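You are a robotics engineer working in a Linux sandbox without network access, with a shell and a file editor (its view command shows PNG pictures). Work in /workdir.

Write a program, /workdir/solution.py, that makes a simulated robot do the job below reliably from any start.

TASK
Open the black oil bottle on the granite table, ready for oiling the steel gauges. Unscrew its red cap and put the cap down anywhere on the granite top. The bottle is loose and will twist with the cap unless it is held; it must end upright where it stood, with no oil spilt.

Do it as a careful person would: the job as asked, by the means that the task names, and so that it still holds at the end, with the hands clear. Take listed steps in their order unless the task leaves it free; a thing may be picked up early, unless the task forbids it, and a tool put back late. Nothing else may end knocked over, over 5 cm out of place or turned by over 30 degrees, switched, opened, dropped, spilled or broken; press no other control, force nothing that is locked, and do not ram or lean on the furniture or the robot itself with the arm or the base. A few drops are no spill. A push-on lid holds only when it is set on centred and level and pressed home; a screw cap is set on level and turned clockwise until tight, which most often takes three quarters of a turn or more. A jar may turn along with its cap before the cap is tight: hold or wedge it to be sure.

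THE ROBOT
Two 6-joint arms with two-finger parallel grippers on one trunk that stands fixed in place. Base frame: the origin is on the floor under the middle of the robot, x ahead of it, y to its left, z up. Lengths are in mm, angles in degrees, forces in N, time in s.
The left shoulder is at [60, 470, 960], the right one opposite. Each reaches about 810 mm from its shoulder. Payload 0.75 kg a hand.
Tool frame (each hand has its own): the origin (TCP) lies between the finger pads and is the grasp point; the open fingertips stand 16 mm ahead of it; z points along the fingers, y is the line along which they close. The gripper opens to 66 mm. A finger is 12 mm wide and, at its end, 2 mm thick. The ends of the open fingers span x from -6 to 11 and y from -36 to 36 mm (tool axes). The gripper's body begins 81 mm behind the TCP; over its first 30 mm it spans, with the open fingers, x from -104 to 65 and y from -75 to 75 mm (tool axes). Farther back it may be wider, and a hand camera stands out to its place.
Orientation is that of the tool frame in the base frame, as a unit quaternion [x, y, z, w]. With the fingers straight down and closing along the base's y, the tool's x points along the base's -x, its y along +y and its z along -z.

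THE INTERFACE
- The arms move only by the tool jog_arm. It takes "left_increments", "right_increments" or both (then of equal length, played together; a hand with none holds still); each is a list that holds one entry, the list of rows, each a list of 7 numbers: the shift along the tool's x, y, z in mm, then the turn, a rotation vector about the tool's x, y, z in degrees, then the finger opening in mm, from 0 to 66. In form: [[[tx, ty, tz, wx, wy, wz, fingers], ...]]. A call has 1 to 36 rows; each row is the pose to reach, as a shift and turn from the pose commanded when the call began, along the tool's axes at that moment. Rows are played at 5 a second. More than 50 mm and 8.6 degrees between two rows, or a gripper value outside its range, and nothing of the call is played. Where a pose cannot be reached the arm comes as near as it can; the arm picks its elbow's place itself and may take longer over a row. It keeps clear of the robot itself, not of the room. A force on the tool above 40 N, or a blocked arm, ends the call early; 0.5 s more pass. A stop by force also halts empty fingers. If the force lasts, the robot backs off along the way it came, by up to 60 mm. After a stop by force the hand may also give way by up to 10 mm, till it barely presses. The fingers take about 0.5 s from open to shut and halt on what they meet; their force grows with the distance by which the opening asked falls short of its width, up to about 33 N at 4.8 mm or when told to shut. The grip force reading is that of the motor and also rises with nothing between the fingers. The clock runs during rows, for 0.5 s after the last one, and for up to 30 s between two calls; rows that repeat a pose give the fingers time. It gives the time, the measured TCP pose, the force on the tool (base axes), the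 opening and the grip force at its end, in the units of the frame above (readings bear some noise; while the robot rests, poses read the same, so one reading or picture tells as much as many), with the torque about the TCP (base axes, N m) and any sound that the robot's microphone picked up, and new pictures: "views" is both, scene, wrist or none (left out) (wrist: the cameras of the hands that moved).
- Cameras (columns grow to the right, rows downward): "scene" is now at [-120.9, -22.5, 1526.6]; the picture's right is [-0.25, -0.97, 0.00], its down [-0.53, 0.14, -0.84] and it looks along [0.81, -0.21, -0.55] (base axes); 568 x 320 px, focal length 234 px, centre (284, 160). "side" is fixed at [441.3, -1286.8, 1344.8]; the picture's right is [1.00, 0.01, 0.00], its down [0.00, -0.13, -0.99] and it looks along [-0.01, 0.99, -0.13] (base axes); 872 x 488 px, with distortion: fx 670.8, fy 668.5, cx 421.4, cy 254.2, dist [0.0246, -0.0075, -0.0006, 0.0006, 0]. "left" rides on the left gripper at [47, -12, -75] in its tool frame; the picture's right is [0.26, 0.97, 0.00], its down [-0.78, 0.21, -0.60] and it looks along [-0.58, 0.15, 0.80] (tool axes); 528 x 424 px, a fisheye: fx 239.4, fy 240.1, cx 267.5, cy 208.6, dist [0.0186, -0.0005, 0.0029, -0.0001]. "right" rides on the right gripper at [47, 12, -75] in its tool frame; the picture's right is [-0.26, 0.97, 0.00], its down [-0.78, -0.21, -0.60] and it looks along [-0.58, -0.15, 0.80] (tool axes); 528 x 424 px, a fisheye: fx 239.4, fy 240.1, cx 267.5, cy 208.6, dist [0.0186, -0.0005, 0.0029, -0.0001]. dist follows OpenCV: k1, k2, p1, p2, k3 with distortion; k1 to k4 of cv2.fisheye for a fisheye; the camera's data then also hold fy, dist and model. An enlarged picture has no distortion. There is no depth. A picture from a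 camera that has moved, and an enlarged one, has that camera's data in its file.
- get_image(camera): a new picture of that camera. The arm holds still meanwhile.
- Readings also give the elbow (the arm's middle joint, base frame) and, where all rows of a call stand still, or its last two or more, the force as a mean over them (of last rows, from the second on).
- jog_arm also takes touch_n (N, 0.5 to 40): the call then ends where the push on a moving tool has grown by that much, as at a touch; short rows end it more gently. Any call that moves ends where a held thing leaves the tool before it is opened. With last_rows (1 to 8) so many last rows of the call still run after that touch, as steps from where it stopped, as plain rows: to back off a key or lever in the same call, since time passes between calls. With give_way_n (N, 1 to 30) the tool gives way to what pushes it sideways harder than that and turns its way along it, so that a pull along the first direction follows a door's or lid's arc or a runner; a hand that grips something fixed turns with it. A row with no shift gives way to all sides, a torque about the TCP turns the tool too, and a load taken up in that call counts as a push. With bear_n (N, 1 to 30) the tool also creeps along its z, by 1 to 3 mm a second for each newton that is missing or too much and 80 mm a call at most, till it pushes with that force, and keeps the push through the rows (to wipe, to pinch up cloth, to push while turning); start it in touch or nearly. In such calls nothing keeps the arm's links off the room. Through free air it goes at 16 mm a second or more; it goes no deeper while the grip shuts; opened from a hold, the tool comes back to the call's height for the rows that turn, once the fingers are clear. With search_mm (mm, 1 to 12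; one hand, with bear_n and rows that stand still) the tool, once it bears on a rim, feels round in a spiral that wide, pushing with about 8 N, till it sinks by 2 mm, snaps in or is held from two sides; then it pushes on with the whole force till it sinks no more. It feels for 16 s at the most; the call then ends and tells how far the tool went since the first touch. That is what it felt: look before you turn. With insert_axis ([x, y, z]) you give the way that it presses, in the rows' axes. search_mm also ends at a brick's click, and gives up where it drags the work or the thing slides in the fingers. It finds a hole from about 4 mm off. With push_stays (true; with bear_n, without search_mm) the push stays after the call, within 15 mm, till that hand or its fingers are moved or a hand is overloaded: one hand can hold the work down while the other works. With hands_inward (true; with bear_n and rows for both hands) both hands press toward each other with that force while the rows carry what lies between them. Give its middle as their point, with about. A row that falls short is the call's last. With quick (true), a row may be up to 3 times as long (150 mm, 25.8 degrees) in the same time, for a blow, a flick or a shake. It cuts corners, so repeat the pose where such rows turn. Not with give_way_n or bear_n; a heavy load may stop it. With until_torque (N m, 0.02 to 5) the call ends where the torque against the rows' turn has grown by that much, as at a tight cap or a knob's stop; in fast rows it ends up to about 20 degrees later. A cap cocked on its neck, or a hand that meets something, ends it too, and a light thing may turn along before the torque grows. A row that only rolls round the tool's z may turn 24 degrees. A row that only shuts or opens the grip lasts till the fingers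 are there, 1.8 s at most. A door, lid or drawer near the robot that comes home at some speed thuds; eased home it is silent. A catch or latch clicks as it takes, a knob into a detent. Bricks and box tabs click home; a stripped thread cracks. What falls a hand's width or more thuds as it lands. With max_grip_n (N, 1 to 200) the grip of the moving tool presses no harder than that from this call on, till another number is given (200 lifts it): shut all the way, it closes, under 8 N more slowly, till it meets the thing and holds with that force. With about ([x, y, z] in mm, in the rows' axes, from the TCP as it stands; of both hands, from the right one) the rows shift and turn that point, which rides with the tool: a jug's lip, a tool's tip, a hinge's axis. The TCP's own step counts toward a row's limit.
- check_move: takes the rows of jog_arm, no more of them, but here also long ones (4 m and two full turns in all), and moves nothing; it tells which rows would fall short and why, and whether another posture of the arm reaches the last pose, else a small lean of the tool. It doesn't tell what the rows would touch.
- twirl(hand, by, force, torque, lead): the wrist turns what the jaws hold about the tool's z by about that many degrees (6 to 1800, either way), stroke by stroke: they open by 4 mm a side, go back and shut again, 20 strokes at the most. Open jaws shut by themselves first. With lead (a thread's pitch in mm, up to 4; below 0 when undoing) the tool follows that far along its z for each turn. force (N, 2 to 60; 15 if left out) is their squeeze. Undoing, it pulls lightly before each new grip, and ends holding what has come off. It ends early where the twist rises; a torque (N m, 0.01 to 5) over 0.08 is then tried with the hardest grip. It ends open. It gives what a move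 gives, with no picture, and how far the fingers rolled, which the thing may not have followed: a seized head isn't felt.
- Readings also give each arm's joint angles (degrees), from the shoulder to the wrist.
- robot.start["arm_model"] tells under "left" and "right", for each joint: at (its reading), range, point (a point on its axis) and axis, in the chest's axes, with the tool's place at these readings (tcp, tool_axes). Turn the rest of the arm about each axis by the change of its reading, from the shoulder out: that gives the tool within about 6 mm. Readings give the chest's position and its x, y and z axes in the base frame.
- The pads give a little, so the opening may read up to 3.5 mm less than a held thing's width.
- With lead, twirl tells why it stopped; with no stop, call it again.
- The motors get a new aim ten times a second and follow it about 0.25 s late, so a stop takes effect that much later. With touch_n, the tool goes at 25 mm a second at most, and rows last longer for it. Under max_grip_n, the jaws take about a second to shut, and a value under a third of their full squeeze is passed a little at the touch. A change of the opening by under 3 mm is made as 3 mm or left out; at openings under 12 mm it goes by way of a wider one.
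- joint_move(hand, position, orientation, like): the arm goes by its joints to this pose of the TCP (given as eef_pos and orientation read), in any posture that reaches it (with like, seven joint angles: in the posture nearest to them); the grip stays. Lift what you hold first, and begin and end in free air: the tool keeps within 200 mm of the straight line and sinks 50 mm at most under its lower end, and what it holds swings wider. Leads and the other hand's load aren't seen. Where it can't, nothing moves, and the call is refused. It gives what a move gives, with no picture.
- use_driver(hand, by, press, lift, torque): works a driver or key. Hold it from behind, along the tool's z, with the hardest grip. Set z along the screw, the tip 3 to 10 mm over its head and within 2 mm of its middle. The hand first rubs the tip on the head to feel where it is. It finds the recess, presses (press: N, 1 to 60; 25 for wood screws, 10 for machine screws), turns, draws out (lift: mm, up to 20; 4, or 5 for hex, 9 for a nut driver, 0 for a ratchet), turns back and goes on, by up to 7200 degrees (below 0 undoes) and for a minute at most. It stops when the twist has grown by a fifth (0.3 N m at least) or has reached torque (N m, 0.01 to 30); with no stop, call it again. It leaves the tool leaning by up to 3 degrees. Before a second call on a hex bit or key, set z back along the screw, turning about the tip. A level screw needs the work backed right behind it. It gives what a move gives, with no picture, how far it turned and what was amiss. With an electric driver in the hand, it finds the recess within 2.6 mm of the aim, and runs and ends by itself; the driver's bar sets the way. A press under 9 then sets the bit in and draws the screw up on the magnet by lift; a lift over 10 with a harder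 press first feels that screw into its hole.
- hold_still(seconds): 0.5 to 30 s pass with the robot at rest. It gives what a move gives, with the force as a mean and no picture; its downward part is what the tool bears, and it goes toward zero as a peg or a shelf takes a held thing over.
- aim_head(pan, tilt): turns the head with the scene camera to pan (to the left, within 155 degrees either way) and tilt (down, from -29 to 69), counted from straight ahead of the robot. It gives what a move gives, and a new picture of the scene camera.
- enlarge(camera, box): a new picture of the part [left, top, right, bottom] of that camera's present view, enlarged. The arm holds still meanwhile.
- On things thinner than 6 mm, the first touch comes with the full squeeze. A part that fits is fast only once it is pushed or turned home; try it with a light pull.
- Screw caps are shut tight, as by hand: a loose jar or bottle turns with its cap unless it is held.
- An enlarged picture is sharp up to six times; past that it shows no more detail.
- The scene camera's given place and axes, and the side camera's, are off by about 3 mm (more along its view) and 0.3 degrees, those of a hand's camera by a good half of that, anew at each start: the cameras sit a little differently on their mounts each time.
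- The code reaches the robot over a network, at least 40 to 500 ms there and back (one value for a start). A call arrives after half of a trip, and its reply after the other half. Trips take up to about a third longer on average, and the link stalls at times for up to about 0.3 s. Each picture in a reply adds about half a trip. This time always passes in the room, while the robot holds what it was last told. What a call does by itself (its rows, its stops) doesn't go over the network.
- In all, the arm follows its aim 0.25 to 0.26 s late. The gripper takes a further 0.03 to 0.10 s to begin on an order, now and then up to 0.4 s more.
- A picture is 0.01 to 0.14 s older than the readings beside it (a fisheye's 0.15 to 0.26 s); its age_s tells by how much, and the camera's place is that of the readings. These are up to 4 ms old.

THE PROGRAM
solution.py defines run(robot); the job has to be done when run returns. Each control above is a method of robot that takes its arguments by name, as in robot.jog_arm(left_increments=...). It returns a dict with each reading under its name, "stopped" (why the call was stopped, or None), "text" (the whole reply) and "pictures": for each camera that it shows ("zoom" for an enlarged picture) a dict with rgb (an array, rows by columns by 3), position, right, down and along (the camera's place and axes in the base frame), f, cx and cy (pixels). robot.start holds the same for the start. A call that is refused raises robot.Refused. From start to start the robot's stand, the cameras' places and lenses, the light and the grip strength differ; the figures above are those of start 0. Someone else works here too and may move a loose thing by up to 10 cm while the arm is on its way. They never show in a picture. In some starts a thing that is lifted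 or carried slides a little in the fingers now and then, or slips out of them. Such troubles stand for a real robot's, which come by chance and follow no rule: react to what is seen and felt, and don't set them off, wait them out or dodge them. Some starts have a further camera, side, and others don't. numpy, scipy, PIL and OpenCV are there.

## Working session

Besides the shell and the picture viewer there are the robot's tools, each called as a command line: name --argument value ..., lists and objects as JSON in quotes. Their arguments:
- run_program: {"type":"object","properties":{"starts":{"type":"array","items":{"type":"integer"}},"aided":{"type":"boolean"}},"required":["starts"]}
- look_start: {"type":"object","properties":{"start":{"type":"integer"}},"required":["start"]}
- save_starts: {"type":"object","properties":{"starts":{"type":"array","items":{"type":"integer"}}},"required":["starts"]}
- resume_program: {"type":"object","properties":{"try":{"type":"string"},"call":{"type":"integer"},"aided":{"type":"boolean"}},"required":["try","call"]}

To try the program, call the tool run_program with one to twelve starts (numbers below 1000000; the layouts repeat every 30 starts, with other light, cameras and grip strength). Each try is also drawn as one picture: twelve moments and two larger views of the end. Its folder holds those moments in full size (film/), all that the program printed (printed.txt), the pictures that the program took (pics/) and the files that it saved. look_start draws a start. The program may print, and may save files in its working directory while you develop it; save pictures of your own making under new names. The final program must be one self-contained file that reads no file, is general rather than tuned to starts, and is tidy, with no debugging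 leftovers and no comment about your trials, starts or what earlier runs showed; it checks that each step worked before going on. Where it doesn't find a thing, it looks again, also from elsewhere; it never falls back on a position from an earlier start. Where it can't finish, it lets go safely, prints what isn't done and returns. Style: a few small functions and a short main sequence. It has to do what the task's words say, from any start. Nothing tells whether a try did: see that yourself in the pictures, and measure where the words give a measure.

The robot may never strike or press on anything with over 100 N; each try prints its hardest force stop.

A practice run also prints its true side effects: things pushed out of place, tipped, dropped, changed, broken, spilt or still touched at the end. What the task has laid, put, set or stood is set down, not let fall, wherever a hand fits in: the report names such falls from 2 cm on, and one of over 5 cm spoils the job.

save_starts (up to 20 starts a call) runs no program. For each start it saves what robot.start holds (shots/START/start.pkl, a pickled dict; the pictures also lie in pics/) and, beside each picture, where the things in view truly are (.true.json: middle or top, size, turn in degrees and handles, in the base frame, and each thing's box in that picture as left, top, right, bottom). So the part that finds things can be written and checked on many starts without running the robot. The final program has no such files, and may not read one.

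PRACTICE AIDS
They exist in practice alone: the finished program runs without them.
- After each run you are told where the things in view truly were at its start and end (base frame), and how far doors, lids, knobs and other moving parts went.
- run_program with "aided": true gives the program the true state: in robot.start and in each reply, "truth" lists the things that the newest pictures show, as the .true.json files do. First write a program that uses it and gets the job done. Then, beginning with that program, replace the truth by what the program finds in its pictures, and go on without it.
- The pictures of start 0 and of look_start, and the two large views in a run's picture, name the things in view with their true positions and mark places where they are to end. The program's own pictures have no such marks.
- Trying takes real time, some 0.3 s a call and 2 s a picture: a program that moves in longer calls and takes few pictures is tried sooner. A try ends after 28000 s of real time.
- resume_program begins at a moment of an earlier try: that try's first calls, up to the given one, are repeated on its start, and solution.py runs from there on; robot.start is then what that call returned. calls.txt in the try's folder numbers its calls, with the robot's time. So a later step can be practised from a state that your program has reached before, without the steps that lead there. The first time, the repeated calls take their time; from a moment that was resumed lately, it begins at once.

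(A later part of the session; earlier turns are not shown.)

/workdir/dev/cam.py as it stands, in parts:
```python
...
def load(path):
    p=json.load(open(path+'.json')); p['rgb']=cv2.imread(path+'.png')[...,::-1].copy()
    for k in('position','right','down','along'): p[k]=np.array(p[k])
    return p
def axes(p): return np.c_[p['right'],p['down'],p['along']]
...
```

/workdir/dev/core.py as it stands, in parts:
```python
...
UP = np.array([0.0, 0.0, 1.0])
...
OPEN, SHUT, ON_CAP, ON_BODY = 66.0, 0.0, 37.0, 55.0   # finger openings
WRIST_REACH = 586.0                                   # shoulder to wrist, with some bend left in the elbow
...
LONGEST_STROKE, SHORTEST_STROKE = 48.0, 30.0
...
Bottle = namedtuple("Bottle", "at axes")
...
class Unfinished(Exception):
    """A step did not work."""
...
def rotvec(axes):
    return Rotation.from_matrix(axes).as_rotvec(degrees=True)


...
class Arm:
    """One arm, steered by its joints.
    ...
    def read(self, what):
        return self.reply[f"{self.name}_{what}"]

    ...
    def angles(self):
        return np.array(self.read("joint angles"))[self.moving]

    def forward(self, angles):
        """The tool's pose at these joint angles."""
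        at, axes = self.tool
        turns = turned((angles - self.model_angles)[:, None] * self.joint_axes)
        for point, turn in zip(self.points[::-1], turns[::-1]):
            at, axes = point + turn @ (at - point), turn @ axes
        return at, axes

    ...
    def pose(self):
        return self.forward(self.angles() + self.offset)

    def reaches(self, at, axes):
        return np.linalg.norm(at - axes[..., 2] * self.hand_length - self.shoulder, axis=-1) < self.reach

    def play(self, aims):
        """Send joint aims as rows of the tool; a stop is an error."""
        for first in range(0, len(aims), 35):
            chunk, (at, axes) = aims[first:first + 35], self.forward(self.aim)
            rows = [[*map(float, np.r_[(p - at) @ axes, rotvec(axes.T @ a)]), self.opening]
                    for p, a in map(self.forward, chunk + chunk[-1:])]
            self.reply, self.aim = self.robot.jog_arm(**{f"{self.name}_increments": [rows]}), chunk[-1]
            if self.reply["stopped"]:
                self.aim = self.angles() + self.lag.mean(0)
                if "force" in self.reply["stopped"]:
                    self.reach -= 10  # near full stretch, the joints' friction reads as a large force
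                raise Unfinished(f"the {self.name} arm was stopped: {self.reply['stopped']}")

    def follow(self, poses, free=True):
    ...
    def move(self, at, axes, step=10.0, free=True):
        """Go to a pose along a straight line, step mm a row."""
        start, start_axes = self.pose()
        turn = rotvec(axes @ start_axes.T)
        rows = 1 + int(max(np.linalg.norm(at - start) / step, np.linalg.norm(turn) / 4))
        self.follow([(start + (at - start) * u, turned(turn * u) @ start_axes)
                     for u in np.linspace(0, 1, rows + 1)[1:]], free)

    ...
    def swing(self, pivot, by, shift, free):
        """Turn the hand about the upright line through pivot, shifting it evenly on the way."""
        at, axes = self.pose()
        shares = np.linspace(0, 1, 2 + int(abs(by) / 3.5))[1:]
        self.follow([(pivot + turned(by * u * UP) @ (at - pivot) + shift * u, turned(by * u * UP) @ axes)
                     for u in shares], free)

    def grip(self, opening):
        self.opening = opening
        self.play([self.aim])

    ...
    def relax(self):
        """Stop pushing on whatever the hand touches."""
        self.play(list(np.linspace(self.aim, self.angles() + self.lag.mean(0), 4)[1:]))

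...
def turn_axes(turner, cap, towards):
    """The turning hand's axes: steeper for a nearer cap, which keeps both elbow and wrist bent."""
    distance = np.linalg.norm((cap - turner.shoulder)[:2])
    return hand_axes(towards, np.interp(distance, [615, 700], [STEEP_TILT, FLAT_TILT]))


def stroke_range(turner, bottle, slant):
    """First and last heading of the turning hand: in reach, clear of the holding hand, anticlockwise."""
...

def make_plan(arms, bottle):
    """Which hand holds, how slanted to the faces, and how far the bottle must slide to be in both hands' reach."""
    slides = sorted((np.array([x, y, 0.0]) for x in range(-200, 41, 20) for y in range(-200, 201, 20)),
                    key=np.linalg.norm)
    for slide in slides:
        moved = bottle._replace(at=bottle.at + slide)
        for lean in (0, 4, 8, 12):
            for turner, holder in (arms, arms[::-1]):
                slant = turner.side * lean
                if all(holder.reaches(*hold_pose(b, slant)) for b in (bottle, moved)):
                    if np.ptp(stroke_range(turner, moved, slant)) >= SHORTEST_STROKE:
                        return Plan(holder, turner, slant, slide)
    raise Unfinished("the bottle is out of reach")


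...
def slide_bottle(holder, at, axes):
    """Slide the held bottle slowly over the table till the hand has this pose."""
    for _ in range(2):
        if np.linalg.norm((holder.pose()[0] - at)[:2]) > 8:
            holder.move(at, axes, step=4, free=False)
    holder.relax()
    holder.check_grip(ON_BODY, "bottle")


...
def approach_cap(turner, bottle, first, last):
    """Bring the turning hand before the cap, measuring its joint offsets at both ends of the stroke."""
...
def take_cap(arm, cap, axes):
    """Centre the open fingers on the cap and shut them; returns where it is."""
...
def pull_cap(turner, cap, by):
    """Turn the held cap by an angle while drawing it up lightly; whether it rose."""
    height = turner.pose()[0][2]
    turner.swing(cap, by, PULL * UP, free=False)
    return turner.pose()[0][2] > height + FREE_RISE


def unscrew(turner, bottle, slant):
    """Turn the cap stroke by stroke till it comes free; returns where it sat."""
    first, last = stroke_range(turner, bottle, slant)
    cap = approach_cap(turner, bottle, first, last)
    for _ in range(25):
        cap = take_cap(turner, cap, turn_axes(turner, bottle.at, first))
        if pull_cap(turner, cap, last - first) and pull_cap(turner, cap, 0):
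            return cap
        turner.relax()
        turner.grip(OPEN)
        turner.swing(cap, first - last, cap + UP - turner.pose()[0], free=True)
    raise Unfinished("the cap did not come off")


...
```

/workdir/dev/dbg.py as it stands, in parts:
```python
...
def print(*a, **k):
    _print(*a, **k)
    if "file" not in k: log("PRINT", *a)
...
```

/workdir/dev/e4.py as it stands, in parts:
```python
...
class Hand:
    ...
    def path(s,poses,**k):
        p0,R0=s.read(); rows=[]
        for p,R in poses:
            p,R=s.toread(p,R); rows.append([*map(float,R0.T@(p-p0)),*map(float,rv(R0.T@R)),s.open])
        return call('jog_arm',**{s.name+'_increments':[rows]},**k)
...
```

```bash
cd /workdir/dev && python stats.py 012; grep -n -E "PRESLIDE|JOB|FOUND|PLAN|STOP|RANGE|PRINT|LIFTED|SPOT|LETGO" ../runs/012_start15/dbg.txt | head -40
```

```text
012_start13 F 34 32 elbow 43.9 46.5 dz [-1.1, -2.4, -2.4, -1.2, -1.5, -0.5, -2.6, -1.1, -0.9, -1.3, -2.4, -1.9, -1.5, -1.8, -0.1, -1.6, -1.2, -0.9, -1.6, -1.9, -1.7, -0.8, -1.6, 12.9] | bottle tilt 1 yaw 7.0 span [81. 25.  1.] score 0.8 lid [685.0, -185.0, 891.0] tilt 0 
012_start14 F 29 32 elbow 46.1 44.9 dz [0.2, 1.7, 0.9, -0.7, 1.1, 0.3, 0.5, 0.9, 14.1] | bottle tilt 1 yaw 1.0 span [73. 33.  1.] score 0.82 lid [685.0, -183.0, 891.0] tilt 0 
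012_start15 F 38 24 elbow 37.8 60.7 dz [-0.1, 0.6, 1.0, 1.0, 0.5, 0.3, 1.3, 1.7, 1.0, 1.5, 11.8] | bottle tilt 1 yaw 3.0 span [52. 71.  1.] score 0.13 lid [830.0, -159.0, 900.0] tilt 89  Starting afresh: the left arm was stopped: stopped in row 3 (left hand): the force on the  Starting afresh: the cap has fallen where it cannot be picked up safely  Starting afresh: the cap has fallen where it cannot be picked up safely  Starting afresh: the cap has fallen where it cannot be picked up safely  Starting afresh: the cap has fallen where it cannot be picked up safely  Starting afresh: the cap has fallen where it cannot be picked up safely  Not done: the cap has fallen where it cannot be picked up safely 
012_start16 F 31 34 elbow 36.0 41.9 dz [1.2, 2.0, 1.9, 1.6, 0.5, 1.8, 12.8] | bottle tilt 1 yaw 2.0 span [47. 58.  1.] score 0.77 lid [669.0, -221.0, 891.0] tilt 0 
012_start2 F 25 39 elbow 59.4 44.7 dz [0.0, -0.3, -0.3, -0.4, -0.2, -0.1, 0.3, 0.1, 0.6, 0.4, -1.1, -0.5, 0.2, 12.5] | bottle tilt 1 yaw 3.0 span [62. 58.  1.] score 0.76 lid [672.0, -181.0, 891.0] tilt 0  Starting afresh: the right arm was stopped: stopped in row 4 (right hand): the force on t 
012_start4 F 30 33 elbow 44.4 50.0 dz [-0.6, 0.2, -0.2, -1.1, -1.5, 1.0, -1.1, -0.5, 0.5, -0.5, 0.4, 13.5] | bottle tilt 1 yaw 6.0 span [87. 76.  1.] score 0.83 lid [491.0, -291.0, 891.0] tilt 0 
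012_start5 F 33 37 elbow 35.8 33.1 dz [3.4, 2.4, 3.9, 2.0, 3.0, 2.4, 3.2, 3.3, 15.2] | bottle tilt 0 yaw 3.0 span [63. 41.  1.] score 0.73 lid [676.0, -210.0, 891.0] tilt 0 
012_start8 F 30 36 elbow 56.4 40.9 dz [0.1, -1.1, -1.4, -1.6, 0.9, 0.6, -0.3, 0.2, -0.6, 0.3, -0.2, 0.9, -0.7, 1.0, 0.7, 6.7] | bottle tilt 1 yaw 2.0 span [68. 49.  1.] score 0.77 lid [678.0, -175.0, 891.0] tilt 0  Starting afresh: the right arm was stopped: stopped in row 4 (right hand): the force on t 
5:[4] FOUND at [ 585.8    0.5 1095.6] rot [0.  0.  0.9]
6:[4] PRESLIDE right 0.0 [ 48.1 -80.4   0. ]
42:[33] JOB
46:[37] FOUND at [ 618.1  -67.1 1103.5] rot [0.  0.  0.4]
47:[37] PLAN hold right 0.0 [-60.  40.   0.]
74:[60] SPOT [644.2 130.4 885.6]
92:[70] RANGE -57 -33
201:[153] LIFTED None
202:[154] STOP jog_arm stopped in row 3 (left hand): the force on the tool passed its limit at 40 N (the readings are from after the stop); the commanded pose is now the measured one
232:[163] LETGO
248:[169] PRINT Starting afresh: the left arm was stopped: stopped in row 3 (left hand): the force on the tool passed its limit at 40 N (the readings are from after the stop); the commanded pose is now the measured one
260:[178] FOUND None
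263:[179] PRINT Starting afresh: the cap has fallen where it cannot be picked up safely
275:[188] FOUND None
278:[189] PRINT Starting afresh: the cap has fallen where it cannot be picked up safely
290:[198] FOUND None
293:[199] PRINT Starting afresh: the cap has fallen where it cannot be picked up safely
305:[208] FOUND None
308:[209] PRINT Starting afresh: the cap has fallen where it cannot be picked up safely
320:[218] FOUND None
323:[219] PRINT Starting afresh: the cap has fallen where it cannot be picked up safely
324:[219] PRINT Not done: the cap has fallen where it cannot be picked up safely
```

```bash
cd /workdir/dev && sed -n 20,95p ../runs/012_start15/dbg.txt | cut -c1-200; echo ...; sed -n 185,250p ../runs/012_start15/dbg.txt | cut -c1-200
```

```text
[17]    go r [490.5  -1.1 977.1] [ 1.   5.  -0.2] F [-10.3, -16.7, 4.3] op 66.0 err [ 0.1 -0.3 -2.2] 3
[18]    go r [490.6  -0.8 977.4] [1.  5.2 0.1] F [-4.7, -7.3, -4.2] op 66.0 err [ 0.2  0.1 -2. ] 1
[19]    go r [490.6  -0.9 977.1] [0.9 5.2 0.1] F [1.2, 2.9, -4.2] op 66.0 err [ 0.2 -0.1 -2.3] 1
[20]    go r [490.8  -0.6 979.8] [ 1.   4.9 -0.2] F [1.2, 0.6, -4.2] op 66.0 err [0.4 0.3 0.4] 1
[21]    fit at [ 584.3   -0.2 1094.9] rot [0.1 0.3 0.5] 0.97 0.90
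[22]    go r [495.6  -1.3 979.2] [ 0.9  4.8 -0.1] F [-10.0, -17.0, 3.7] op 66.0 err [-0.   0.   0.8] 1
[23]    fit at [ 584.5   -0.7 1093.4] rot [-0.   0.3  0.3] 0.97 0.89
[24]    go r [523.4  -0.3 976.9] [ 0.9  4.8 -0.1] F [-9.6, -14.1, 3.3] op 66.0 err [-0.6  1.3  0. ] 5
[25]    fit at [ 584.8   -0.7 1095.3] rot [0.1 0.7 0.3] 0.97 0.96
[26]    go r [553.3  -1.  978.9] [ 0.7  5.  -0.1] F [-13.7, -19.0, 2.9] op 66.0 err [ 0.  -0.2 -0. ] 5
[27]   TRUTH [('sli', [581.0, 2.0, 992.0], 0.0, 0), ('lid', [581.0, 3.0, 1096.0], 0.0, 0)]
[27]   grip r [554.2  -0.3 979.3] [1.  5.  0.1] F [-5.8, -6.8, 2.9] op 54.7 33.3 t 33.9 [ 57.2  50.4  60.7 -94.5  57.6 114.3]
[28]   TRUTH [('sli', [625.0, -67.0, 992.0], 1.0, 0), ('lid', [625.0, -68.0, 1096.0], 1.0, 0)]
[28]    push r [598.1 -70.9 978.4] [2.3 5.2 0. ] F [9.0, 14.8, -2.7] op 54.7 err [-4.2  9.8 -1. ] 24
[29]   TRUTH [('sli', [625.0, -69.0, 992.0], 1.0, 1), ('lid', [625.0, -70.0, 1096.0], 1.0, 1)]
[29]    push r [598.5 -73.1 978.7] [1.9 5.1 0.4] F [11.9, 16.0, -3.6] op 54.7 err [-3.9  7.6 -0.7] 3
[30]   TRUTH [('sli', [625.0, -69.0, 992.0], 1.0, 0), ('lid', [625.0, -69.0, 1096.0], 1.0, 0)]
[31]   TRUTH [('sli', [625.0, -69.0, 991.0], 1.0, 0), ('lid', [625.0, -69.0, 1095.0], 1.0, 0)]
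[31]   grip r [598.4 -73.  977.6] [2.  5.4 0.4] F [-4.2, -4.8, 0.4] op 65.7 0.1 t 44.1 [  48.5   43.2   74.8 -104.4   50.2  125.1]
[32]    go r [504.3 -72.8 987.2] [ 2.3  5.7 -0.1] F [10.6, 14.6, -7.1] op 65.7 err [ 0.4  1.7 -5.5] 16
[33]   TRUTH [('sli', [625.0, -69.0, 991.0], 1.0, 0)]
[33]    go r [ 295.8 -469.7 1162.1] [-0.2 89.4 -0.1] F [-8.4, 1.1, -10.6] op 65.7 err [-4.3  0.3  2. ] 22
[33] JOB
[34]    go l [ 298.2  470.3 1164.5] [ 0.1 88.7  0.2] F [-0.3, 0.0, 6.9] op 66.0 err [-1.9  0.3  4.4] 1
[35]    go r [ 298.9 -471.  1165.6] [-0.  88.7 -0.3] F [-10.0, -2.1, -9.6] op 65.7 err [-1.2 -1.   5.5] 1
[37]    fit at [ 618.1  -67.1 1103.5] rot [-0.  -0.   0.4] 0.71 1.00
[37] FOUND at [ 618.1  -67.1 1103.5] rot [0.  0.  0.4]
[37] PLAN hold right 0.0 [-60.  40.   0.]
[38]   TRUTH [('sli', [625.0, -69.0, 991.0], 1.0, 0), ('lid', [625.0, -69.0, 1095.0], 1.0, 0)]
[38]    go r [ 448.5  -69.  1010.3] [ 0.2  5.  -0.2] F [-4.6, -14.2, 3.4] op 65.7 err [ 0.3 -0.7 -1.7] 21
[40]    fit at [ 645.   -97.6 1085.2] rot [ 3.  -0.4  2.1] 0.98 0.91
[40]   cal right [ 3.8 -0.5 -1.   0.8  2.1 -4.1] at [ 618.2  -67.4 1103.4] rot [ 0.4 -1.5  4.1]
[41]    go r [468.9 -68.8 987. ] [ 0.6  5.  -0.4] F [-8.4, -10.1, 3.6] op 65.7 err [ 0.6 -0.4  0.2] 7
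[43]    fit at [ 609.6  -64.1 1103.3] rot [1.  1.5 0.6] 0.91 0.96
[43]   cal right [ 3.4 -0.1 -2.   1.3  2.  -5.1] at [ 614.2  -65.4 1103.5] rot [0.7 1.6 0. ]
[44]    go r [494.3 -66.4 986.5] [ 0.4  4.9 -0.4] F [-10.5, -12.7, 4.3] op 65.7 err [ 0.1 -0.2 -0.4] 3
[46]    fit at [ 612.5  -64.  1101.6] rot [0.8 1.3 0.3] 0.87 0.83
[46]   cal right [ 3.2 -0.3 -2.1  1.4  1.8 -5.6] at [ 614.5  -65.  1102.4] rot [0.7 1.4 0.2]
[47]    go r [520.3 -66.4 984.7] [ 0.1  5.  -0.2] F [-11.0, -12.6, 4.3] op 65.7 err [ 0.8 -0.8 -1.1] 3
[48]    fit at [ 613.7  -64.2 1102.2] rot [0.8 1.  0.3] 0.98 0.91
[49]    go r [520.7 -63.  984.5] [0.4 5.3 0.2] F [-9.9, -14.1, 3.9] op 65.7 err [ 0.4  0.1 -1.3] 1
[50]    fit at [ 612.9  -63.6 1101.4] rot [0.7 0.9 0.1] 0.97 0.88
[51]    go r [522.7 -61.6 985.6] [0.4 5.1 0.4] F [-11.4, -12.4, 3.4] op 65.7 err [-0.5  1.   0.6] 1
[52]    fit at [ 612.4  -63.5 1102.8] rot [0.9 0.9 0.2] 0.98 0.88
[53]    go r [551.2 -62.  986.3] [ 0.2  5.  -0.3] F [-11.8, -13.6, 3.7] op 65.7 err [ 0.5 -0.  -0.1] 5
[54]    fit at [ 613.6  -62.3 1103.5] rot [0.9 1.3 0.2] 0.95 0.93
[55]    go r [580.3 -61.1 987.1] [0.3 5.2 0.2] F [-13.3, -13.7, 2.5] op 65.7 err [-0.7 -0.6 -0.1] 5
[56]   TRUTH [('sli', [625.0, -69.0, 992.0], 2.0, 0), ('lid', [625.0, -69.0, 1096.0], 2.0, 0)]
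[56]   grip r [580.6 -60.  985.9] [ 0.6  5.3 -0.2] F [-12.7, -10.5, 4.0] op 54.7 32.6 t 84.6 [  48.6   43.9   74.5 -105.2   51.3  124.2]
[57]   TRUTH [('sli', [573.0, -35.0, 992.0], 1.0, 0), ('lid', [573.0, -35.0, 1096.0], 1.0, 0)]
[57]    push r [526.6 -27.5 985.2] [-0.6  5.5 -0.2] F [-0.6, -8.0, 5.0] op 54.7 err [ 6.  -7.4 -0.7] 19
[58]   TRUTH [('sli', [573.0, -34.0, 992.0], 1.0, 1), ('lid', [573.0, -33.0, 1096.0], 1.0, 1)]
[58]    push r [526.7 -26.4 985.3] [-0.3  5.2 -0.7] F [-0.3, -4.9, 4.6] op 54.7 err [ 6.1 -6.4 -0.6] 3
[60]   TRUTH [('sli', [573.0, -34.0, 992.0], 1.0, 0), ('lid', [573.0, -33.0, 1096.0], 1.0, 0)]
[60] SPOT [644.2 130.4 885.6]
[61]   TRUTH [('sli', [573.0, -34.0, 992.0], 1.0, 0), ('lid', [574.0, -34.0, 1096.0], 1.0, 0)]
[61]    go l [ 463.5   65.8 1152.4] [-44.8  20.4   0.2] F [-10.7, 12.4, -5.9] op 66.0 err [-0.9 -0.2 -0.6] 21
[62]    fit at [ 576.4  -43.5 1096.5] rot [-0.7 -1.7  0.4] 0.00 1.00
[62]   cal left [ 0.1 -2.7  1.2  0.4  2.5  0.3] at [ 564.3  -33.7 1101.5] rot [-0.4 -0.5  0.5]
[63]   TRUTH [('sli', [573.0, -34.0, 992.0], 1.0, 0), ('lid', [574.0, -33.0, 1096.0], 1.0, 0)]
[63]    go l [ 480.2   23.4 1138.3] [-32.8  20.    0.5] F [-9.1, 15.8, -3.6] op 66.0 err [ 2.7  0.7 -0.9] 5
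[64]    fit at [ 571.9  -26.2 1114.1] rot [ 0.4 -0.6  0.4] 0.00 1.00
[64]   cal left [-0.2 -3.   3.2  2.7 -0.5 -1.3] at [ 564.3  -33.4 1102.6] rot [ 0.   0.4 -1.9]
[65]    go l [ 507.5    1.8 1122.5] [-33.   20.6   0.1] F [-11.9, 16.7, -3.8] op 66.0 err [-1.5 -0.4 -3. ] 3
[66]    fit at [ 563.9  -33.4 1105. ] rot [-0.1 -0.3  0.4] 0.00 1.00
[66]   cal left [-0.3 -2.9  3.2  3.4 -0.6 -1.9] at [ 564.   -33.5 1103.5] rot [ 0.  -0.   0.3]
[67]    go l [ 529.4   21.6 1125.6] [-56.8  20.1   0.3] F [-18.8, 10.8, -4.5] op 66.0 err [1.  0.1 0.1] 6
[68]    fit at [ 562.   -32.7 1106.7] rot [-0.6 -0.4  0.4] 0.00 1.00
[68]   cal left [-0.2 -2.8  3.3  2.1 -0.7 -0.6] at [ 562.9  -32.2 1103.1] rot [-0.2 -0.2  0.7]
[69]    go l [ 544.    -2.3 1112.9] [-56.9  20.3   0.4] F [-18.9, 15.0, -5.8] op 66.0 err [ 0.3 -0.2 -2.4] 2
[70]    fit at [ 565.8  -36.3 1104.2] rot [1.1 1.1 0.4] 0.00 0.96
[70]   cal left [-0.1 -2.8  3.5  1.7 -0.8 -0.3] at [ 565.7  -35.8 1103.3] rot [1.3 1.1 0.5]
[70] RANGE -57 -33
[71]    go l [ 566.   -35.8 1104. ] [-56.8  20.1  -0.2] F [-24.0, 19.8, -7.0] op 66.0 err [ 0.2 -0.  -0.3] 7
[72]    fit at [ 568.9  -38.1 1108.8] rot [-3.5 -3.3  0. ] 0.00 0.96
[73]    go l [ 567.2  -39.2 1110.2] [-57.4  19.9   0.1] F [-25.0, 20.3, -7.5] op 66.0 err [-1.7 -1.   0.4] 2
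...
[144]   TRUTH [('sli', [574.0, -34.0, 992.0], 1.0, 0), ('lid', [574.0, -34.0, 1099.0], -107.0, 0)]
[144]    push l [ 570.1  -37.9 1112.5] [-32.9  21.5  -0.1] F [-15.3, 24.3, -3.9] op 35.0 err [  2.5   0.8 -12.5] 7
[145]   TRUTH [('sli', [574.0, -34.0, 992.0], 1.0, 0), ('lid', [574.0, -34.0, 1098.0], -107.0, 0)]
[146]   grip l [ 569.9  -37.6 1115.3] [-32.9  21.4  -0.1] F [11.9, -15.5, 6.6] op 66.0 0.0 t 225.9 [ 49.1  43.8  37.8 -29.6  34.   30.3]
[147]   TRUTH [('sli', [573.0, -34.0, 992.0], 1.0, 0), ('lid', [574.0, -33.0, 1098.0], -107.0, 0)]
[147]    go l [ 567.2  -38.9 1112.5] [-57.   21.5   0.2] F [-25.7, 19.4, -7.9] op 66.0 err [-0.8 -0.2  0.1] 7
[148]    go l [ 567.3  -37.8 1113.8] [-57.1  20.    0.1] F [29.2, -22.8, 6.3] op 66.0 err [-0.7  0.1  1.4] 1
[149]    fit at [ 566.8  -36.9 1111.2] rot [-1.5 -1.8  0. ] 0.00 1.00
[150]   TRUTH [('sli', [573.0, -33.0, 992.0], 1.0, 0), ('lid', [574.0, -33.0, 1098.0], -106.0, 0)]
[150]   grip l [ 567.2  -37.1 1113.3] [-56.8  19.9  -0. ] F [23.6, -18.2, 2.7] op 35.2 32.6 t 231.8 [ 41.   42.1  42.2  30.   30.4 -33.5]
[151]   TRUTH [('sli', [573.0, -33.0, 992.0], 1.0, 0), ('lid', [573.0, -34.0, 1110.0], -82.0, 1)]
[151]    push l [ 567.9  -37.3 1125.1] [-33.2  20.   -0.2] F [-10.8, 16.9, -4.5] op 35.2 err [ 0.6 -0.4 -2.2] 7
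[152]   TRUTH [('sli', [573.0, -33.0, 992.0], 1.0, 0), ('lid', [572.0, -35.0, 1121.0], -82.0, 1)]
[152]    push l [ 567.5  -39.1 1136.1] [-33.5  20.3  -0.5] F [-20.1, 27.2, -10.3] op 35.2 err [-0.4 -1.8 -3. ] 1
[153]   TRUTH [('sli', [573.0, -34.0, 992.0], 1.0, 0), ('lid', [572.0, -35.0, 1133.0], -94.0, 1)]
[153]    push l [ 566.4  -40.1 1147.8] [-45.3  20.1  -0.3] F [-23.4, 21.7, -11.1] op 35.2 err [-1.1 -1.  -1.4] 4
[153] LIFTED None
[154] STOP jog_arm stopped in row 3 (left hand): the force on the tool passed its limit at 40 N (the readings are from after the stop); the commanded pose is now the measured one
[154]   NOTE stops so far 1, the hardest at 40 N
[154]   NOTE stopped in row 3 (left hand) the force on the tool passed its limit at 40 N (the readings are from after the stop); the commanded pose is now the measured one
[154]   TRUTH [('sli', [573.0, -34.0, 992.0], 1.0, 0), ('lid', [576.0, -23.0, 1134.0], -94.0, 1)]
[155]   NOTE stops so far 1, the hardest at 40 N
[155]   TRUTH [('sli', [573.0, -34.0, 992.0], 1.0, 0), ('lid', [577.0, -27.0, 1116.0], -94.0, 1)]
[155]    push l [ 570.4  -30.8 1130.9] [-45.4  20.9  -0.5] F [20.8, -21.7, 8.7] op 35.2 err [ 0.3 -3.4 -6.5] 5
[156]   NOTE stops so far 1, the hardest at 40 N
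[156]   TRUTH [('sli', [573.0, -34.0, 992.0], 1.0, 0), ('lid', [577.0, -26.0, 1114.0], -94.0, 1)]
[156]    push l [ 570.4  -30.4 1129.2] [-45.3  20.3  -0.6] F [24.8, -23.3, 9.9] op 35.2 err [ 0.3 -3.  -2.3] 2
[157]   NOTE stops so far 1, the hardest at 40 N
[157]   TRUTH [('sli', [573.0, -34.0, 992.0], 1.0, 0), ('lid', [576.0, -25.0, 1114.0], -94.0, 1)]
[157]    push l [ 569.7  -29.5 1128.7] [-45.2  19.7  -0.7] F [22.6, -23.3, 10.7] op 35.2 err [-0.5 -2.1  3.3] 2
[158]   NOTE stops so far 1, the hardest at 40 N
[158]   TRUTH [('sli', [573.0, -34.0, 992.0], 1.0, 0), ('lid', [576.0, -25.0, 1114.0], -94.0, 2)]
[158]    push l [ 569.6  -28.9 1128.3] [-45.1  19.   -0.8] F [9.6, -8.5, 4.5] op 35.2 err [-0.6 -1.5  8.8] 4
[159]   NOTE stops so far 1, the hardest at 40 N
[159]   TRUTH [('sli', [573.0, -34.0, 992.0], 1.0, 0), ('lid', [576.0, -25.0, 1114.0], -94.0, 3)]
[159]    push l [ 569.5  -27.7 1128.6] [-45.1  18.4  -0.9] F [6.8, -6.8, 4.9] op 35.2 err [-0.6 -0.3 15.2] 5
[160]   NOTE stops so far 1, the hardest at 40 N
[161]   NOTE heard thud
[161]   NOTE stops so far 1, the hardest at 40 N
[161]   TRUTH [('sli', [573.0, -34.0, 992.0], 1.0, 0), ('lid', [602.0, 384.0, 906.0], -60.0, 78)]
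[161]   grip l [ 569.6  -28.1 1129.5] [-44.9  18.1  -0.8] F [1.2, -0.2, 1.4] op 66.0 0.2 t 251.2 [44.2 38.6 46.4  1.1 23.4 -1.8]
[162]   NOTE stops so far 1, the hardest at 40 N
[162]   TRUTH [('sli', [573.0, -34.0, 992.0], 1.0, 0), ('lid', [776.0, -72.0, 900.0], -58.0, 90)]
[162]    go l [ 547.6   -8.8 1165.1] [-45.1  18.9  -0.8] F [22.4, -21.1, 7.3] op 66.0 err [  1.5  -4.3 -10.3] 10
[163]   NOTE stops so far 1, the hardest at 40 N
[163]   TRUTH [('sli', [573.0, -34.0, 992.0], 1.0, 0), ('lid', [830.0, -159.0, 900.0], 129.0, 89)]
[163]    go l [ 292.4  463.  1165.1] [-0.3 87.8 -0.1] F [13.5, -2.5, 10.2] op 66.0 err [-7.7 -7.   5. ] 21
[163] LETGO
[164]   NOTE stops so far 1, the hardest at 40 N
[164]   TRUTH [('sli', [619.0, -60.0, 992.0], 3.0, 0), ('lid', [830.0, -159.0, 900.0], 129.0, 89)]
[164]    push r [575.2 -51.8 986.5] [1.5 5.1 0.2] F [-14.1, -9.3, 4.4] op 54.7 err [-5.4  8.3  0.6] 16
[165]   NOTE stops so far 1, the hardest at 40 N
[165]   TRUTH [('sli', [621.0, -61.0, 992.0], 3.0, 0), ('lid', [830.0, -159.0, 900.0], 129.0, 89)]
[165]    push r [576.8 -52.3 985.8] [1.6 5.2 0.2] F [-10.4, -7.8, 4.2] op 54.7 err [-3.8  7.7 -0.1] 3
[166]   NOTE stops so far 1, the hardest at 40 N
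[167]   NOTE stops so far 1, the hardest at 40 N
[167]   TRUTH [('sli', [621.0, -61.0, 991.0], 3.0, 0), ('lid', [830.0, -159.0, 900.0], 129.0, 89)]
[167]   grip r [576.9 -52.3 986. ] [1.5 5.3 0.4] F [0.5, -1.2, 0.3] op 65.7 0.1 t 268.4 [  49.2   44.1   74.1 -105.3   50.9  124.7]
[168]   NOTE stops so far 1, the hardest at 40 N
[168]    go r [488.  -52.1 994.9] [1.4 5.9 0.3] F [11.0, 14.8, -6.7] op 65.7 err [-0.1  0.8 -6.1] 16
[169]   NOTE stops so far 1, the hardest at 40 N
[169]   TRUTH [('sli', [621.0, -61.0, 991.0], 3.0, 0)]
[169]    go r [ 298.2 -470.5 1158.5] [-0.4 89.9  0. ] F [-8.1, 1.4, -11.6] op 65.7 err [-1.9 -0.5 -1.6] 22
[169] PRINT Starting afresh: the left arm was stopped: stopped in row 3 (left hand): the force on the tool passed its limit at 40 N (the readings are from after the stop); the commanded pose is now th
[170]   NOTE stops so far 1, the hardest at 40 N
[170]    go l [ 296.6  466.2 1157.6] [-0.1 89.8 -0.1] F [-9.6, -1.5, -11.2] op 66.0 err [-3.5 -3.8 -2.5] 1
```

```bash
cd /workdir/runs && grep -c "STOP" 00[89]*/dbg.txt 01*/dbg.txt | grep -v ":0"; for d in $(grep -l STOP 009*/dbg.txt 01*/dbg.txt); do echo == $d; grep -v -E "NOTE|TRUTH|fit" $d | grep -B2 -A6 -m1 STOP | cut -c1-170; done
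```

```text
009_start21/dbg.txt:1
012_start15/dbg.txt:1
012_start2/dbg.txt:1
012_start8/dbg.txt:1
== 009_start21/dbg.txt
[48] RAISE 44 at [ 571.9   -4.8 1103.5] rot [ 0.   0.1 -1.3] rise 2.0
[50]   grip l [ 572.6   -6.7 1105.3] [-23.6  27.2   0.2] F [-14.2, 16.8, -8.7] op 66.0 0.2 t 58.8 [ 46.3  42.3  38.5 -28.5  46.2  39.9]
[51] STOP jog_arm stopped in row 3 (left hand): the force on the tool passed its limit at 40 N (the readings are from after the stop); the commanded pose is now the measu
== 012_start15/dbg.txt
[153]    push l [ 566.4  -40.1 1147.8] [-45.3  20.1  -0.3] F [-23.4, 21.7, -11.1] op 35.2 err [-1.1 -1.  -1.4] 4
[153] LIFTED None
[154] STOP jog_arm stopped in row 3 (left hand): the force on the tool passed its limit at 40 N (the readings are from after the stop); the commanded pose is now the meas
[155]    push l [ 570.4  -30.8 1130.9] [-45.4  20.9  -0.5] F [20.8, -21.7, 8.7] op 35.2 err [ 0.3 -3.4 -6.5] 5
[156]    push l [ 570.4  -30.4 1129.2] [-45.3  20.3  -0.6] F [24.8, -23.3, 9.9] op 35.2 err [ 0.3 -3.  -2.3] 2
[157]    push l [ 569.7  -29.5 1128.7] [-45.2  19.7  -0.7] F [22.6, -23.3, 10.7] op 35.2 err [-0.5 -2.1  3.3] 2
[158]    push l [ 569.6  -28.9 1128.3] [-45.1  19.   -0.8] F [9.6, -8.5, 4.5] op 35.2 err [-0.6 -1.5  8.8] 4
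[159]    push l [ 569.5  -27.7 1128.6] [-45.1  18.4  -0.9] F [6.8, -6.8, 4.9] op 35.2 err [-0.6 -0.3 15.2] 5
[161]   grip l [ 569.6  -28.1 1129.5] [-44.9  18.1  -0.8] F [1.2, -0.2, 1.4] op 66.0 0.2 t 251.2 [44.2 38.6 46.4  1.1 23.4 -1.8]
== 012_start2/dbg.txt
[127]    go r [ 575.9   29.4 1108.2] [39.9 20.  -0.4] F [-19.4, -22.0, -7.0] op 66.1 err [-1.1 -1.  -0.6] 1
[129]   grip r [ 576.8   28.5 1108.2] [39.8 20.  -0.3] F [-4.8, -5.5, 2.1] op 37.6 32.7 t 170.3 [ 46.6  38.8  49.4 -17.2  21.9  12.7]
[130] STOP jog_arm stopped in row 4 (right hand): the force on the tool passed its limit at 40 N (the readings are from after the stop); the commanded pose is now the mea
[131]    push r [ 577.5   30.6 1108.1] [47.8 19.9 -0.5] F [11.3, 10.4, 16.3] op 37.6 err [-0.4 -0.3 11.9] 5
[133]   grip r [ 577.2   30.5 1108.5] [47.8 20.1 -0.3] F [-1.5, -0.5, -2.0] op 65.5 0.1 t 177.4 [ 43.9  39.3  48.4   7.6  22.3 -13.6]
[134]    go r [ 555.1    5.9 1151.3] [47.8 20.6  0. ] F [20.2, 20.1, 5.5] op 65.5 err [ 0.1 -0.2 -4.2] 10
[135]    go r [ 294.  -465.9 1167.5] [ 0.5 87.9  0.3] F [9.3, 1.9, 8.1] op 65.5 err [-5.9  4.1  7.6] 21
[135] LETGO
[136]    push l [586.   46.3 985.7] [-0.6  4.4 -0.5] F [-15.4, 12.1, 3.6] op 54.9 err [-5.1 -4.   0.5] 15
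== 012_start8/dbg.txt
[91]    go r [ 588.7   20.1 1104.6] [36.8 20.8 -0. ] F [21.7, 23.3, 4.8] op 65.8 err [ 0.2  1.5 -1.3] 1
[93]   grip r [ 588.5   20.  1105.8] [36.9 20.7 -0.1] F [14.3, 15.6, 0.5] op 36.5 29.3 t 122.9 [ 45.6  40.7  45.  -19.9  24.8  23.2]
[94] STOP jog_arm stopped in row 4 (right hand): the force on the tool passed its limit at 40 N (the readings are from after the stop); the commanded pose is now the meas
[95]    push r [ 589.2   19.4 1104.2] [42.9 20.3 -0.1] F [12.6, 12.2, 15.9] op 36.4 err [-0.7 -1.1 11.1] 5
[97]   grip r [ 588.8   18.  1102.1] [42.5 20.3 -0.6] F [11.5, 9.4, 2.6] op 66.0 0.1 t 128.6 [43.5 39.7 47.7 -3.7 21.5  5.4]
[98]    go r [ 564.3   -5.8 1145.2] [42.1 20.9 -0.8] F [19.8, 17.2, 4.2] op 66.0 err [-0.3 -1.8 -4.1] 10
[99]    go r [ 293.8 -471.5 1170.6] [ 0.1 87.3 -1.7] F [7.6, 2.1, 2.2] op 66.0 err [-6.2 -1.4 10.6] 20
[99] LETGO
[100]    push l [600.   35.2 976.5] [ 1.1  4.3 -0.2] F [-13.6, 12.1, 2.6] op 54.7 err [-4.5 -6.2  0.7] 15
```

View /workdir/start0/pics/000_scene.png

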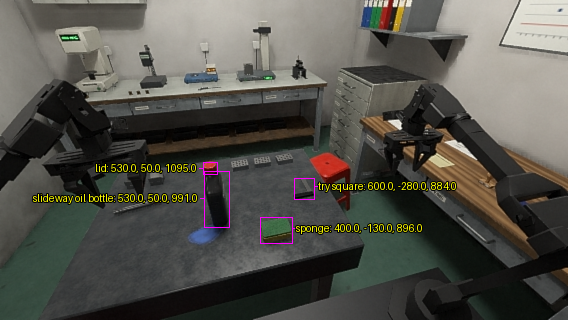

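```bash
cd /workdir/dev && cp core.py core_v4.py && python - <<'EOF'
s=open('core.py').read()
def rep(a,b):
    global s
    assert s.count(a)==1,(s.count(a),a)
    s=s.replace(a,b)
rep('''    def reaches(self, at, axes):
        return np.linalg.norm(at - axes[..., 2] * self.hand_length - self.shoulder, axis=-1) < self.reach

    def play(self, aims):
        """Send joint aims as rows of the tool; a stop is an error."""
        for first in range(0, len(aims), 35):
            chunk, (at, axes) = aims[first:first + 35], self.forward(self.aim)
            rows = [[*map(float, np.r_[(p - at) @ axes, rotvec(axes.T @ a)]), self.opening]
                    for p, a in map(self.forward, chunk + chunk[-1:])]
            self.reply, self.aim = self.robot.jog_arm(**{f"{self.name}_increments": [rows]}), chunk[-1]
            if self.reply["stopped"]:
                self.aim = self.angles() + self.lag.mean(0)
                if "force" in self.reply["stopped"]:
                    self.reach -= 10  # near full stretch, the joints' friction reads as a large force
                raise Unfinished(f"the {self.name} arm was stopped: {self.reply['stopped']}")
''','''    def stretch(self, at, axes):
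        return np.linalg.norm(at - axes[..., 2] * self.hand_length - self.shoulder, axis=-1)

    def reaches(self, at, axes):
        return self.stretch(at, axes) < self.reach

    def play(self, aims):
        """Send joint aims as rows of the tool.

        A stop is an error, except near full stretch, where the joints' friction alone can read as
        too large a force. There the arm goes on a few times, and plans with less reach afterwards.
        """
        stops = 0
        while aims:
            chunk, (at, axes) = aims[:35], self.forward(self.aim)
            rows = [[*map(float, np.r_[(p - at) @ axes, rotvec(axes.T @ a)]), self.opening]
                    for p, a in map(self.forward, chunk + chunk[-1:])]
            self.reply = self.robot.jog_arm(**{f"{self.name}_increments": [rows]})
            if not self.reply["stopped"]:
                self.aim, aims = chunk[-1], aims[35:]
                continue
            self.aim, stops = self.angles() + self.lag.mean(0), stops + 1
            if "force" not in self.reply["stopped"] or self.stretch(*self.pose()) < WRIST_REACH - 35 or stops > 4:
                raise Unfinished(f"the {self.name} arm was stopped: {self.reply['stopped']}")
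            self.reach = max(self.reach - 5, WRIST_REACH - 25)
            aims = aims[np.linalg.norm(chunk - self.aim, axis=1).argmin():]
''')
rep('''        moved = bottle._replace(at=bottle.at + slide)
        for lean in (0, 4, 8, 12):
''','''        moved = bottle._replace(at=bottle.at + slide)
        needed = SHORTEST_STROKE + 12 * slide.any()
        for lean in (0, 4, 8, 12):
''')
rep("if np.ptp(stroke_range(turner, moved, slant)) >= SHORTEST_STROKE:","if np.ptp(stroke_range(turner, moved, slant)) >= needed:")
rep('''    for _ in range(2):
        if np.linalg.norm((holder.pose()[0] - at)[:2]) > 8:
            holder.move(at, axes, step=4, free=False)
    holder.relax()
''','''    lead = np.zeros(3)
    for within in (8, 3, 3):
        if np.linalg.norm((at - holder.pose()[0])[:2]) < within:
            break
        holder.move(at + lead, axes, step=4, free=False)
        lead[:2] = np.clip(lead + at - holder.pose()[0], -12, 12)[:2]
    holder.relax()
''')
rep('''    for _ in range(25):
        cap = take_cap(turner, cap, turn_axes(turner, bottle.at, first))
        if pull_cap(turner, cap, last - first) and pull_cap(turner, cap, 0):
            return cap
        turner.relax()
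        turner.grip(OPEN)
''','''    for _ in range(25):
        cap = take_cap(turner, cap, turn_axes(turner, bottle.at, first))
        if pull_cap(turner, cap, last - first) and pull_cap(turner, cap, 0):
            return cap
        turner.relax()
        turner.grip(OPEN)
        if np.ptp(stroke_range(turner, bottle, slant)) < SHORTEST_STROKE / 3:
            raise Unfinished("the cap is too far off for the turning hand")
''')
open('core.py','w').write(s)
EOF
cat > t9.py <<'EOF'
import pickle,sys,numpy as np,time
sys.path.insert(0,'/workdir/dev')
from core import *
class R: pass
r=R(); r.start=pickle.load(open('/workdir/shots/0/start.pkl','rb'))
arms=[Arm(r,'left'),Arm(r,'right')]
print(arms[0].hand_length, arms[0].shoulder)
for reach in (586,581,576,571,566,561):
  for a in arms: a.reach=reach
  for at in ((530,50),(580,50),(580,0)):
    b=Bottle(np.array([*at,1095.]),np.eye(3)); t=time.time()
    try:
        p=make_plan(arms,b); m=b._replace(at=b.at+p.slide)
        print(reach,at,p.holder.name,p.slant,p.slide,np.round(stroke_range(p.turner,m,p.slant)),'noslide',np.round(stroke_range(arms[0],b,0)),round(time.time()-t,1))
    except Unfinished as e: print(reach,at,e)
for a in arms: a.reach=586
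for x in range(440,700,30):
    row=[]
    for y in range(-100,151,25):
        b=Bottle(np.array([x,y,1095.]),np.eye(3))
        try:
            p=make_plan(arms,b); row.append(f"{p.holder.name[0]}{abs(p.slant):.0f}({p.slide[0]:.0f},{p.slide[1]:.0f})".ljust(14))
        except Unfinished: row.append('--'.ljust(14))
    print(x,*row)
EOF
timeout 550 python t9.py
```

```text
199.71084096763482 [ 60.  469.9 960. ]
586 (530, 50) right 0.0 [0. 0. 0.] [-74. -26.] noslide [-74. -26.] 0.0
586 (580, 50) right 4.0 [0. 0. 0.] [-67. -21.] noslide [-67. -25.] 0.0
586 (580, 0) right 0.0 [0. 0. 0.] [-64. -24.] noslide [-64. -24.] 0.0
581 (530, 50) right 0.0 [0. 0. 0.] [-70. -26.] noslide [-70. -26.] 0.0
581 (580, 50) right 8.0 [0. 0. 0.] [-63. -17.] noslide [-63. -25.] 0.0
581 (580, 0) right 0.0 [0. 0. 0.] [-62. -24.] noslide [-62. -24.] 0.0
576 (530, 50) right 0.0 [0. 0. 0.] [-68. -26.] noslide [-68. -26.] 0.0
576 (580, 50) right 8.0 [0. 0. 0.] [-61. -17.] noslide [-61. -25.] 0.0
576 (580, 0) right 0.0 [-40.   0.   0.] [-66. -24.] noslide [-56. -28.] 0.0
571 (530, 50) right 4.0 [0. 0. 0.] [-64. -22.] noslide [-64. -26.] 0.0
571 (580, 50) right 12.0 [0. 0. 0.] [-57. -21.] noslide [-57. -25.] 0.0
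571 (580, 0) left -4.0 [-60. -40.   0.] [21. 65.] noslide [-52. -32.] 0.1
566 (530, 50) right 4.0 [0. 0. 0.] [-58. -26.] noslide [-58. -26.] 0.0
566 (580, 50) right 12.0 [-60.  20.   0.] [-63. -19.] noslide [-51. -27.] 0.1
566 (580, 0) left -4.0 [-80. -60.   0.] [21. 69.] noslide [0 0] 0.2
561 (530, 50) right 8.0 [-20.  20.   0.] [-64. -20.] noslide [-52. -32.] 0.0
561 (580, 50) left -0.0 [-100. -100.    0.] [25. 73.] noslide [-43. -35.] 0.3
561 (580, 0) left -4.0 [-80. -60.   0.] [21. 65.] noslide [0 0] 0.2
440 r0(0,0)        r0(0,0)        r0(0,0)        r0(0,0)        r0(0,0)        r0(0,0)        r0(0,0)        r0(0,0)        l0(0,0)        l0(0,0)        l0(-20,-20)   
470 r0(0,0)        r0(0,0)        r0(0,0)        r0(0,0)        r0(0,0)        r0(0,0)        r0(0,0)        r0(0,0)        l0(0,0)        r12(0,0)       l0(-20,-40)   
500 l8(0,0)        r0(0,0)        r0(0,0)        r0(0,0)        r0(0,0)        r0(0,0)        r0(0,0)        r0(0,0)        r8(0,0)        l0(-40,-20)    l0(-20,-60)   
530 l12(0,0)       l4(0,0)        r0(0,0)        r0(0,0)        r0(0,0)        r0(0,0)        r0(0,0)        r4(0,0)        r12(0,0)       l0(-40,-40)    l0(-20,-80)   
560 r0(-40,40)     l8(0,0)        l4(0,0)        r0(0,0)        r0(0,0)        r0(0,0)        r4(0,0)        r8(0,0)        l0(-40,-40)    l0(-60,-60)    l0(-80,-60)   
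590 r0(-60,60)     r0(-60,40)     l8(0,0)        l0(0,0)        r0(0,0)        r0(0,0)        r8(0,0)        l0(-60,-40)    l0(-60,-60)    l0(-80,-60)    l0(-80,-80)   
620 r0(-80,60)     r0(-60,60)     l12(0,0)       l4(-20,0)      l8(-20,-20)    r4(-20,0)      r12(0,0)       l0(-60,-60)    l0(-80,-60)    l0(-100,-80)   l0(-100,-100) 
650 r0(-100,80)    r0(-80,80)     r4(-60,60)     l12(-40,-20)   l8(-40,-40)    r12(-40,20)    l4(-60,-60)    l0(-80,-80)    l0(-100,-80)   l0(-100,-100)  l0(-120,-100) 
680 r4(-100,100)   r4(-100,80)    r4(-80,80)     r4(-80,60)     l12(-80,-20)   l4(-80,-60)    l4(-80,-80)    l4(-100,-80)   l4(-100,-100)  l0(-120,-120)  l0(-140,-120) 
```

```bash
cd /workdir/dev && python - <<'EOF'
s=open('core.py').read()
def rep(a,b):
    global s
    assert s.count(a)==1,(s.count(a),a)
    s=s.replace(a,b)
rep('''    first, last = stroke_range(turner, bottle, slant)
    cap = approach_cap(turner, bottle, first, last)
    for _ in range(25):
''','''    first, last = next_stroke(turner, bottle, slant)
    cap = approach_cap(turner, bottle, first, last)
    for _ in range(30):
''')
rep('''        if np.ptp(stroke_range(turner, bottle, slant)) < SHORTEST_STROKE / 3:
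            raise Unfinished("the cap is too far off for the turning hand")
        turner.swing(cap, first - last, cap + UP - turner.pose()[0], free=True)
''','''        reached, (first, last) = last, next_stroke(turner, bottle, slant)
        turner.swing(cap, first - reached, cap + UP - turner.pose()[0], free=True)
''')
rep('''def make_plan(arms, bottle):
''','''def next_stroke(turner, bottle, slant):
    first, last = stroke_range(turner, bottle, slant)
    if last - first < SHORTEST_STROKE / 2:
        raise Unfinished("the cap is too far off for the turning hand")
    return first, last


def make_plan(arms, bottle):
''')
open('core.py','w').write(s)
EOF
cat core.py dbg.py test_move.py > ../solution.py; python -c "import ast;ast.parse(open('/workdir/solution.py').read())"
```

```text
(no output)
```

run_program --starts '[2,8,15,13,4,5,21,16]' --aided true

```text
start 2: the program ran to its end; ended at 260 s after 151 calls; force stops 0; side effects: way oil was pushed out of place; picture: runs/013_start2/film.png
truly, at the start (base frame, mm): slideway oil bottle middle [580.0, 0.0, 991.0], turned 0.0 degrees; sponge middle [450.0, -180.0, 896.0]; try square middle [650.0, -330.0, 884.0], turned -90.0 degrees
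truly, at the end (base frame, mm): slideway oil bottle middle [644.0, 66.0, 991.0], turned -3.0 degrees; sponge middle [450.0, -180.0, 896.0]; try square middle [650.0, -330.0, 884.0], turned -90.0 degrees

start 8: the program ran to its end; ended at 237 s after 152 calls; force stops 0; side effects: way oil was pushed out of place; picture: runs/013_start8/film.png
truly, at the start (base frame, mm): slideway oil bottle middle [580.0, 0.0, 991.0], turned 0.0 degrees; sponge middle [450.0, -180.0, 896.0]; try square middle [650.0, -330.0, 884.0], turned -90.0 degrees
truly, at the end (base frame, mm): slideway oil bottle middle [653.0, 50.0, 991.0], turned -3.0 degrees; sponge middle [450.0, -180.0, 896.0]; try square middle [650.0, -330.0, 884.0], turned -90.0 degrees

start 15: the program ran to its end; ended at 255 s after 140 calls; force stops 0; side effects: way oil was pushed out of place; picture: runs/013_start15/film.png
truly, at the start (base frame, mm): slideway oil bottle middle [580.0, 0.0, 991.0], turned 0.0 degrees; sponge middle [450.0, -180.0, 896.0]; try square middle [650.0, -330.0, 884.0], turned -90.0 degrees
truly, at the end (base frame, mm): slideway oil bottle middle [628.0, -73.0, 991.0], turned 3.0 degrees; sponge middle [450.0, -180.0, 896.0]; try square middle [650.0, -330.0, 884.0], turned -90.0 degrees

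start 13: the program ran to its end; ended at 237 s after 144 calls; force stops 0; side effects: way oil was pushed out of place; picture: runs/013_start13/film.png
truly, at the start (base frame, mm): slideway oil bottle middle [580.0, 0.0, 991.0], turned 0.0 degrees; sponge middle [450.0, -180.0, 896.0]; try square middle [650.0, -330.0, 884.0], turned -90.0 degrees
truly, at the end (base frame, mm): slideway oil bottle middle [662.0, -14.0, 991.0], turned -7.0 degrees; sponge middle [450.0, -180.0, 896.0]; try square middle [650.0, -330.0, 884.0], turned -90.0 degrees

start 4: the program ran to its end; ended at 243 s after 147 calls; force stops 0; side effects: way oil was pushed out of place; picture: runs/013_start4/film.png
truly, at the start (base frame, mm): slideway oil bottle middle [580.0, 50.0, 991.0], turned 0.0 degrees; lid middle [580.0, 50.0, 1095.0], turned 0.0 degrees
truly, at the end (base frame, mm): slideway oil bottle middle [668.0, 25.0, 991.0], turned -5.0 degrees; lid middle [498.0, -290.0, 891.0], turned -98.0 degrees

start 5: the program ran to its end; ended at 236 s after 134 calls; force stops 0; side effects: way oil was pushed out of place; picture: runs/013_start5/film.png
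truly, at the start (base frame, mm): slideway oil bottle middle [580.0, 0.0, 991.0], turned 0.0 degrees; sponge middle [450.0, -180.0, 896.0]; try square middle [650.0, -330.0, 884.0], turned -90.0 degrees
truly, at the end (base frame, mm): slideway oil bottle middle [647.0, -47.0, 991.0], turned -4.0 degrees; sponge middle [450.0, -180.0, 896.0]; try square middle [650.0, -330.0, 884.0], turned -90.0 degrees

start 21: the program ran to its end; ended at 224 s after 139 calls; force stops 0; side effects: way oil was pushed out of place; picture: runs/013_start21/film.png
truly, at the start (base frame, mm): slideway oil bottle middle [580.0, 0.0, 991.0], turned 0.0 degrees; sponge middle [450.0, -180.0, 896.0]; try square middle [650.0, -330.0, 884.0], turned -90.0 degrees
truly, at the end (base frame, mm): slideway oil bottle middle [633.0, 68.0, 991.0], turned -3.0 degrees; sponge middle [450.0, -180.0, 896.0]; try square middle [650.0, -330.0, 884.0], turned -90.0 degrees

start 16: the program ran to its end; ended at 235 s after 149 calls; force stops 0; side effects: way oil was pushed out of place; picture: runs/013_start16/film.png
truly, at the start (base frame, mm): slideway oil bottle middle [580.0, 0.0, 991.0], turned 0.0 degrees; sponge middle [450.0, -180.0, 896.0]; try square middle [650.0, -330.0, 884.0], turned -90.0 degrees
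truly, at the end (base frame, mm): slideway oil bottle middle [634.0, -65.0, 991.0], turned 4.0 degrees; sponge middle [450.0, -180.0, 896.0]; try square middle [650.0, -330.0, 884.0], turned -90.0 degrees
```

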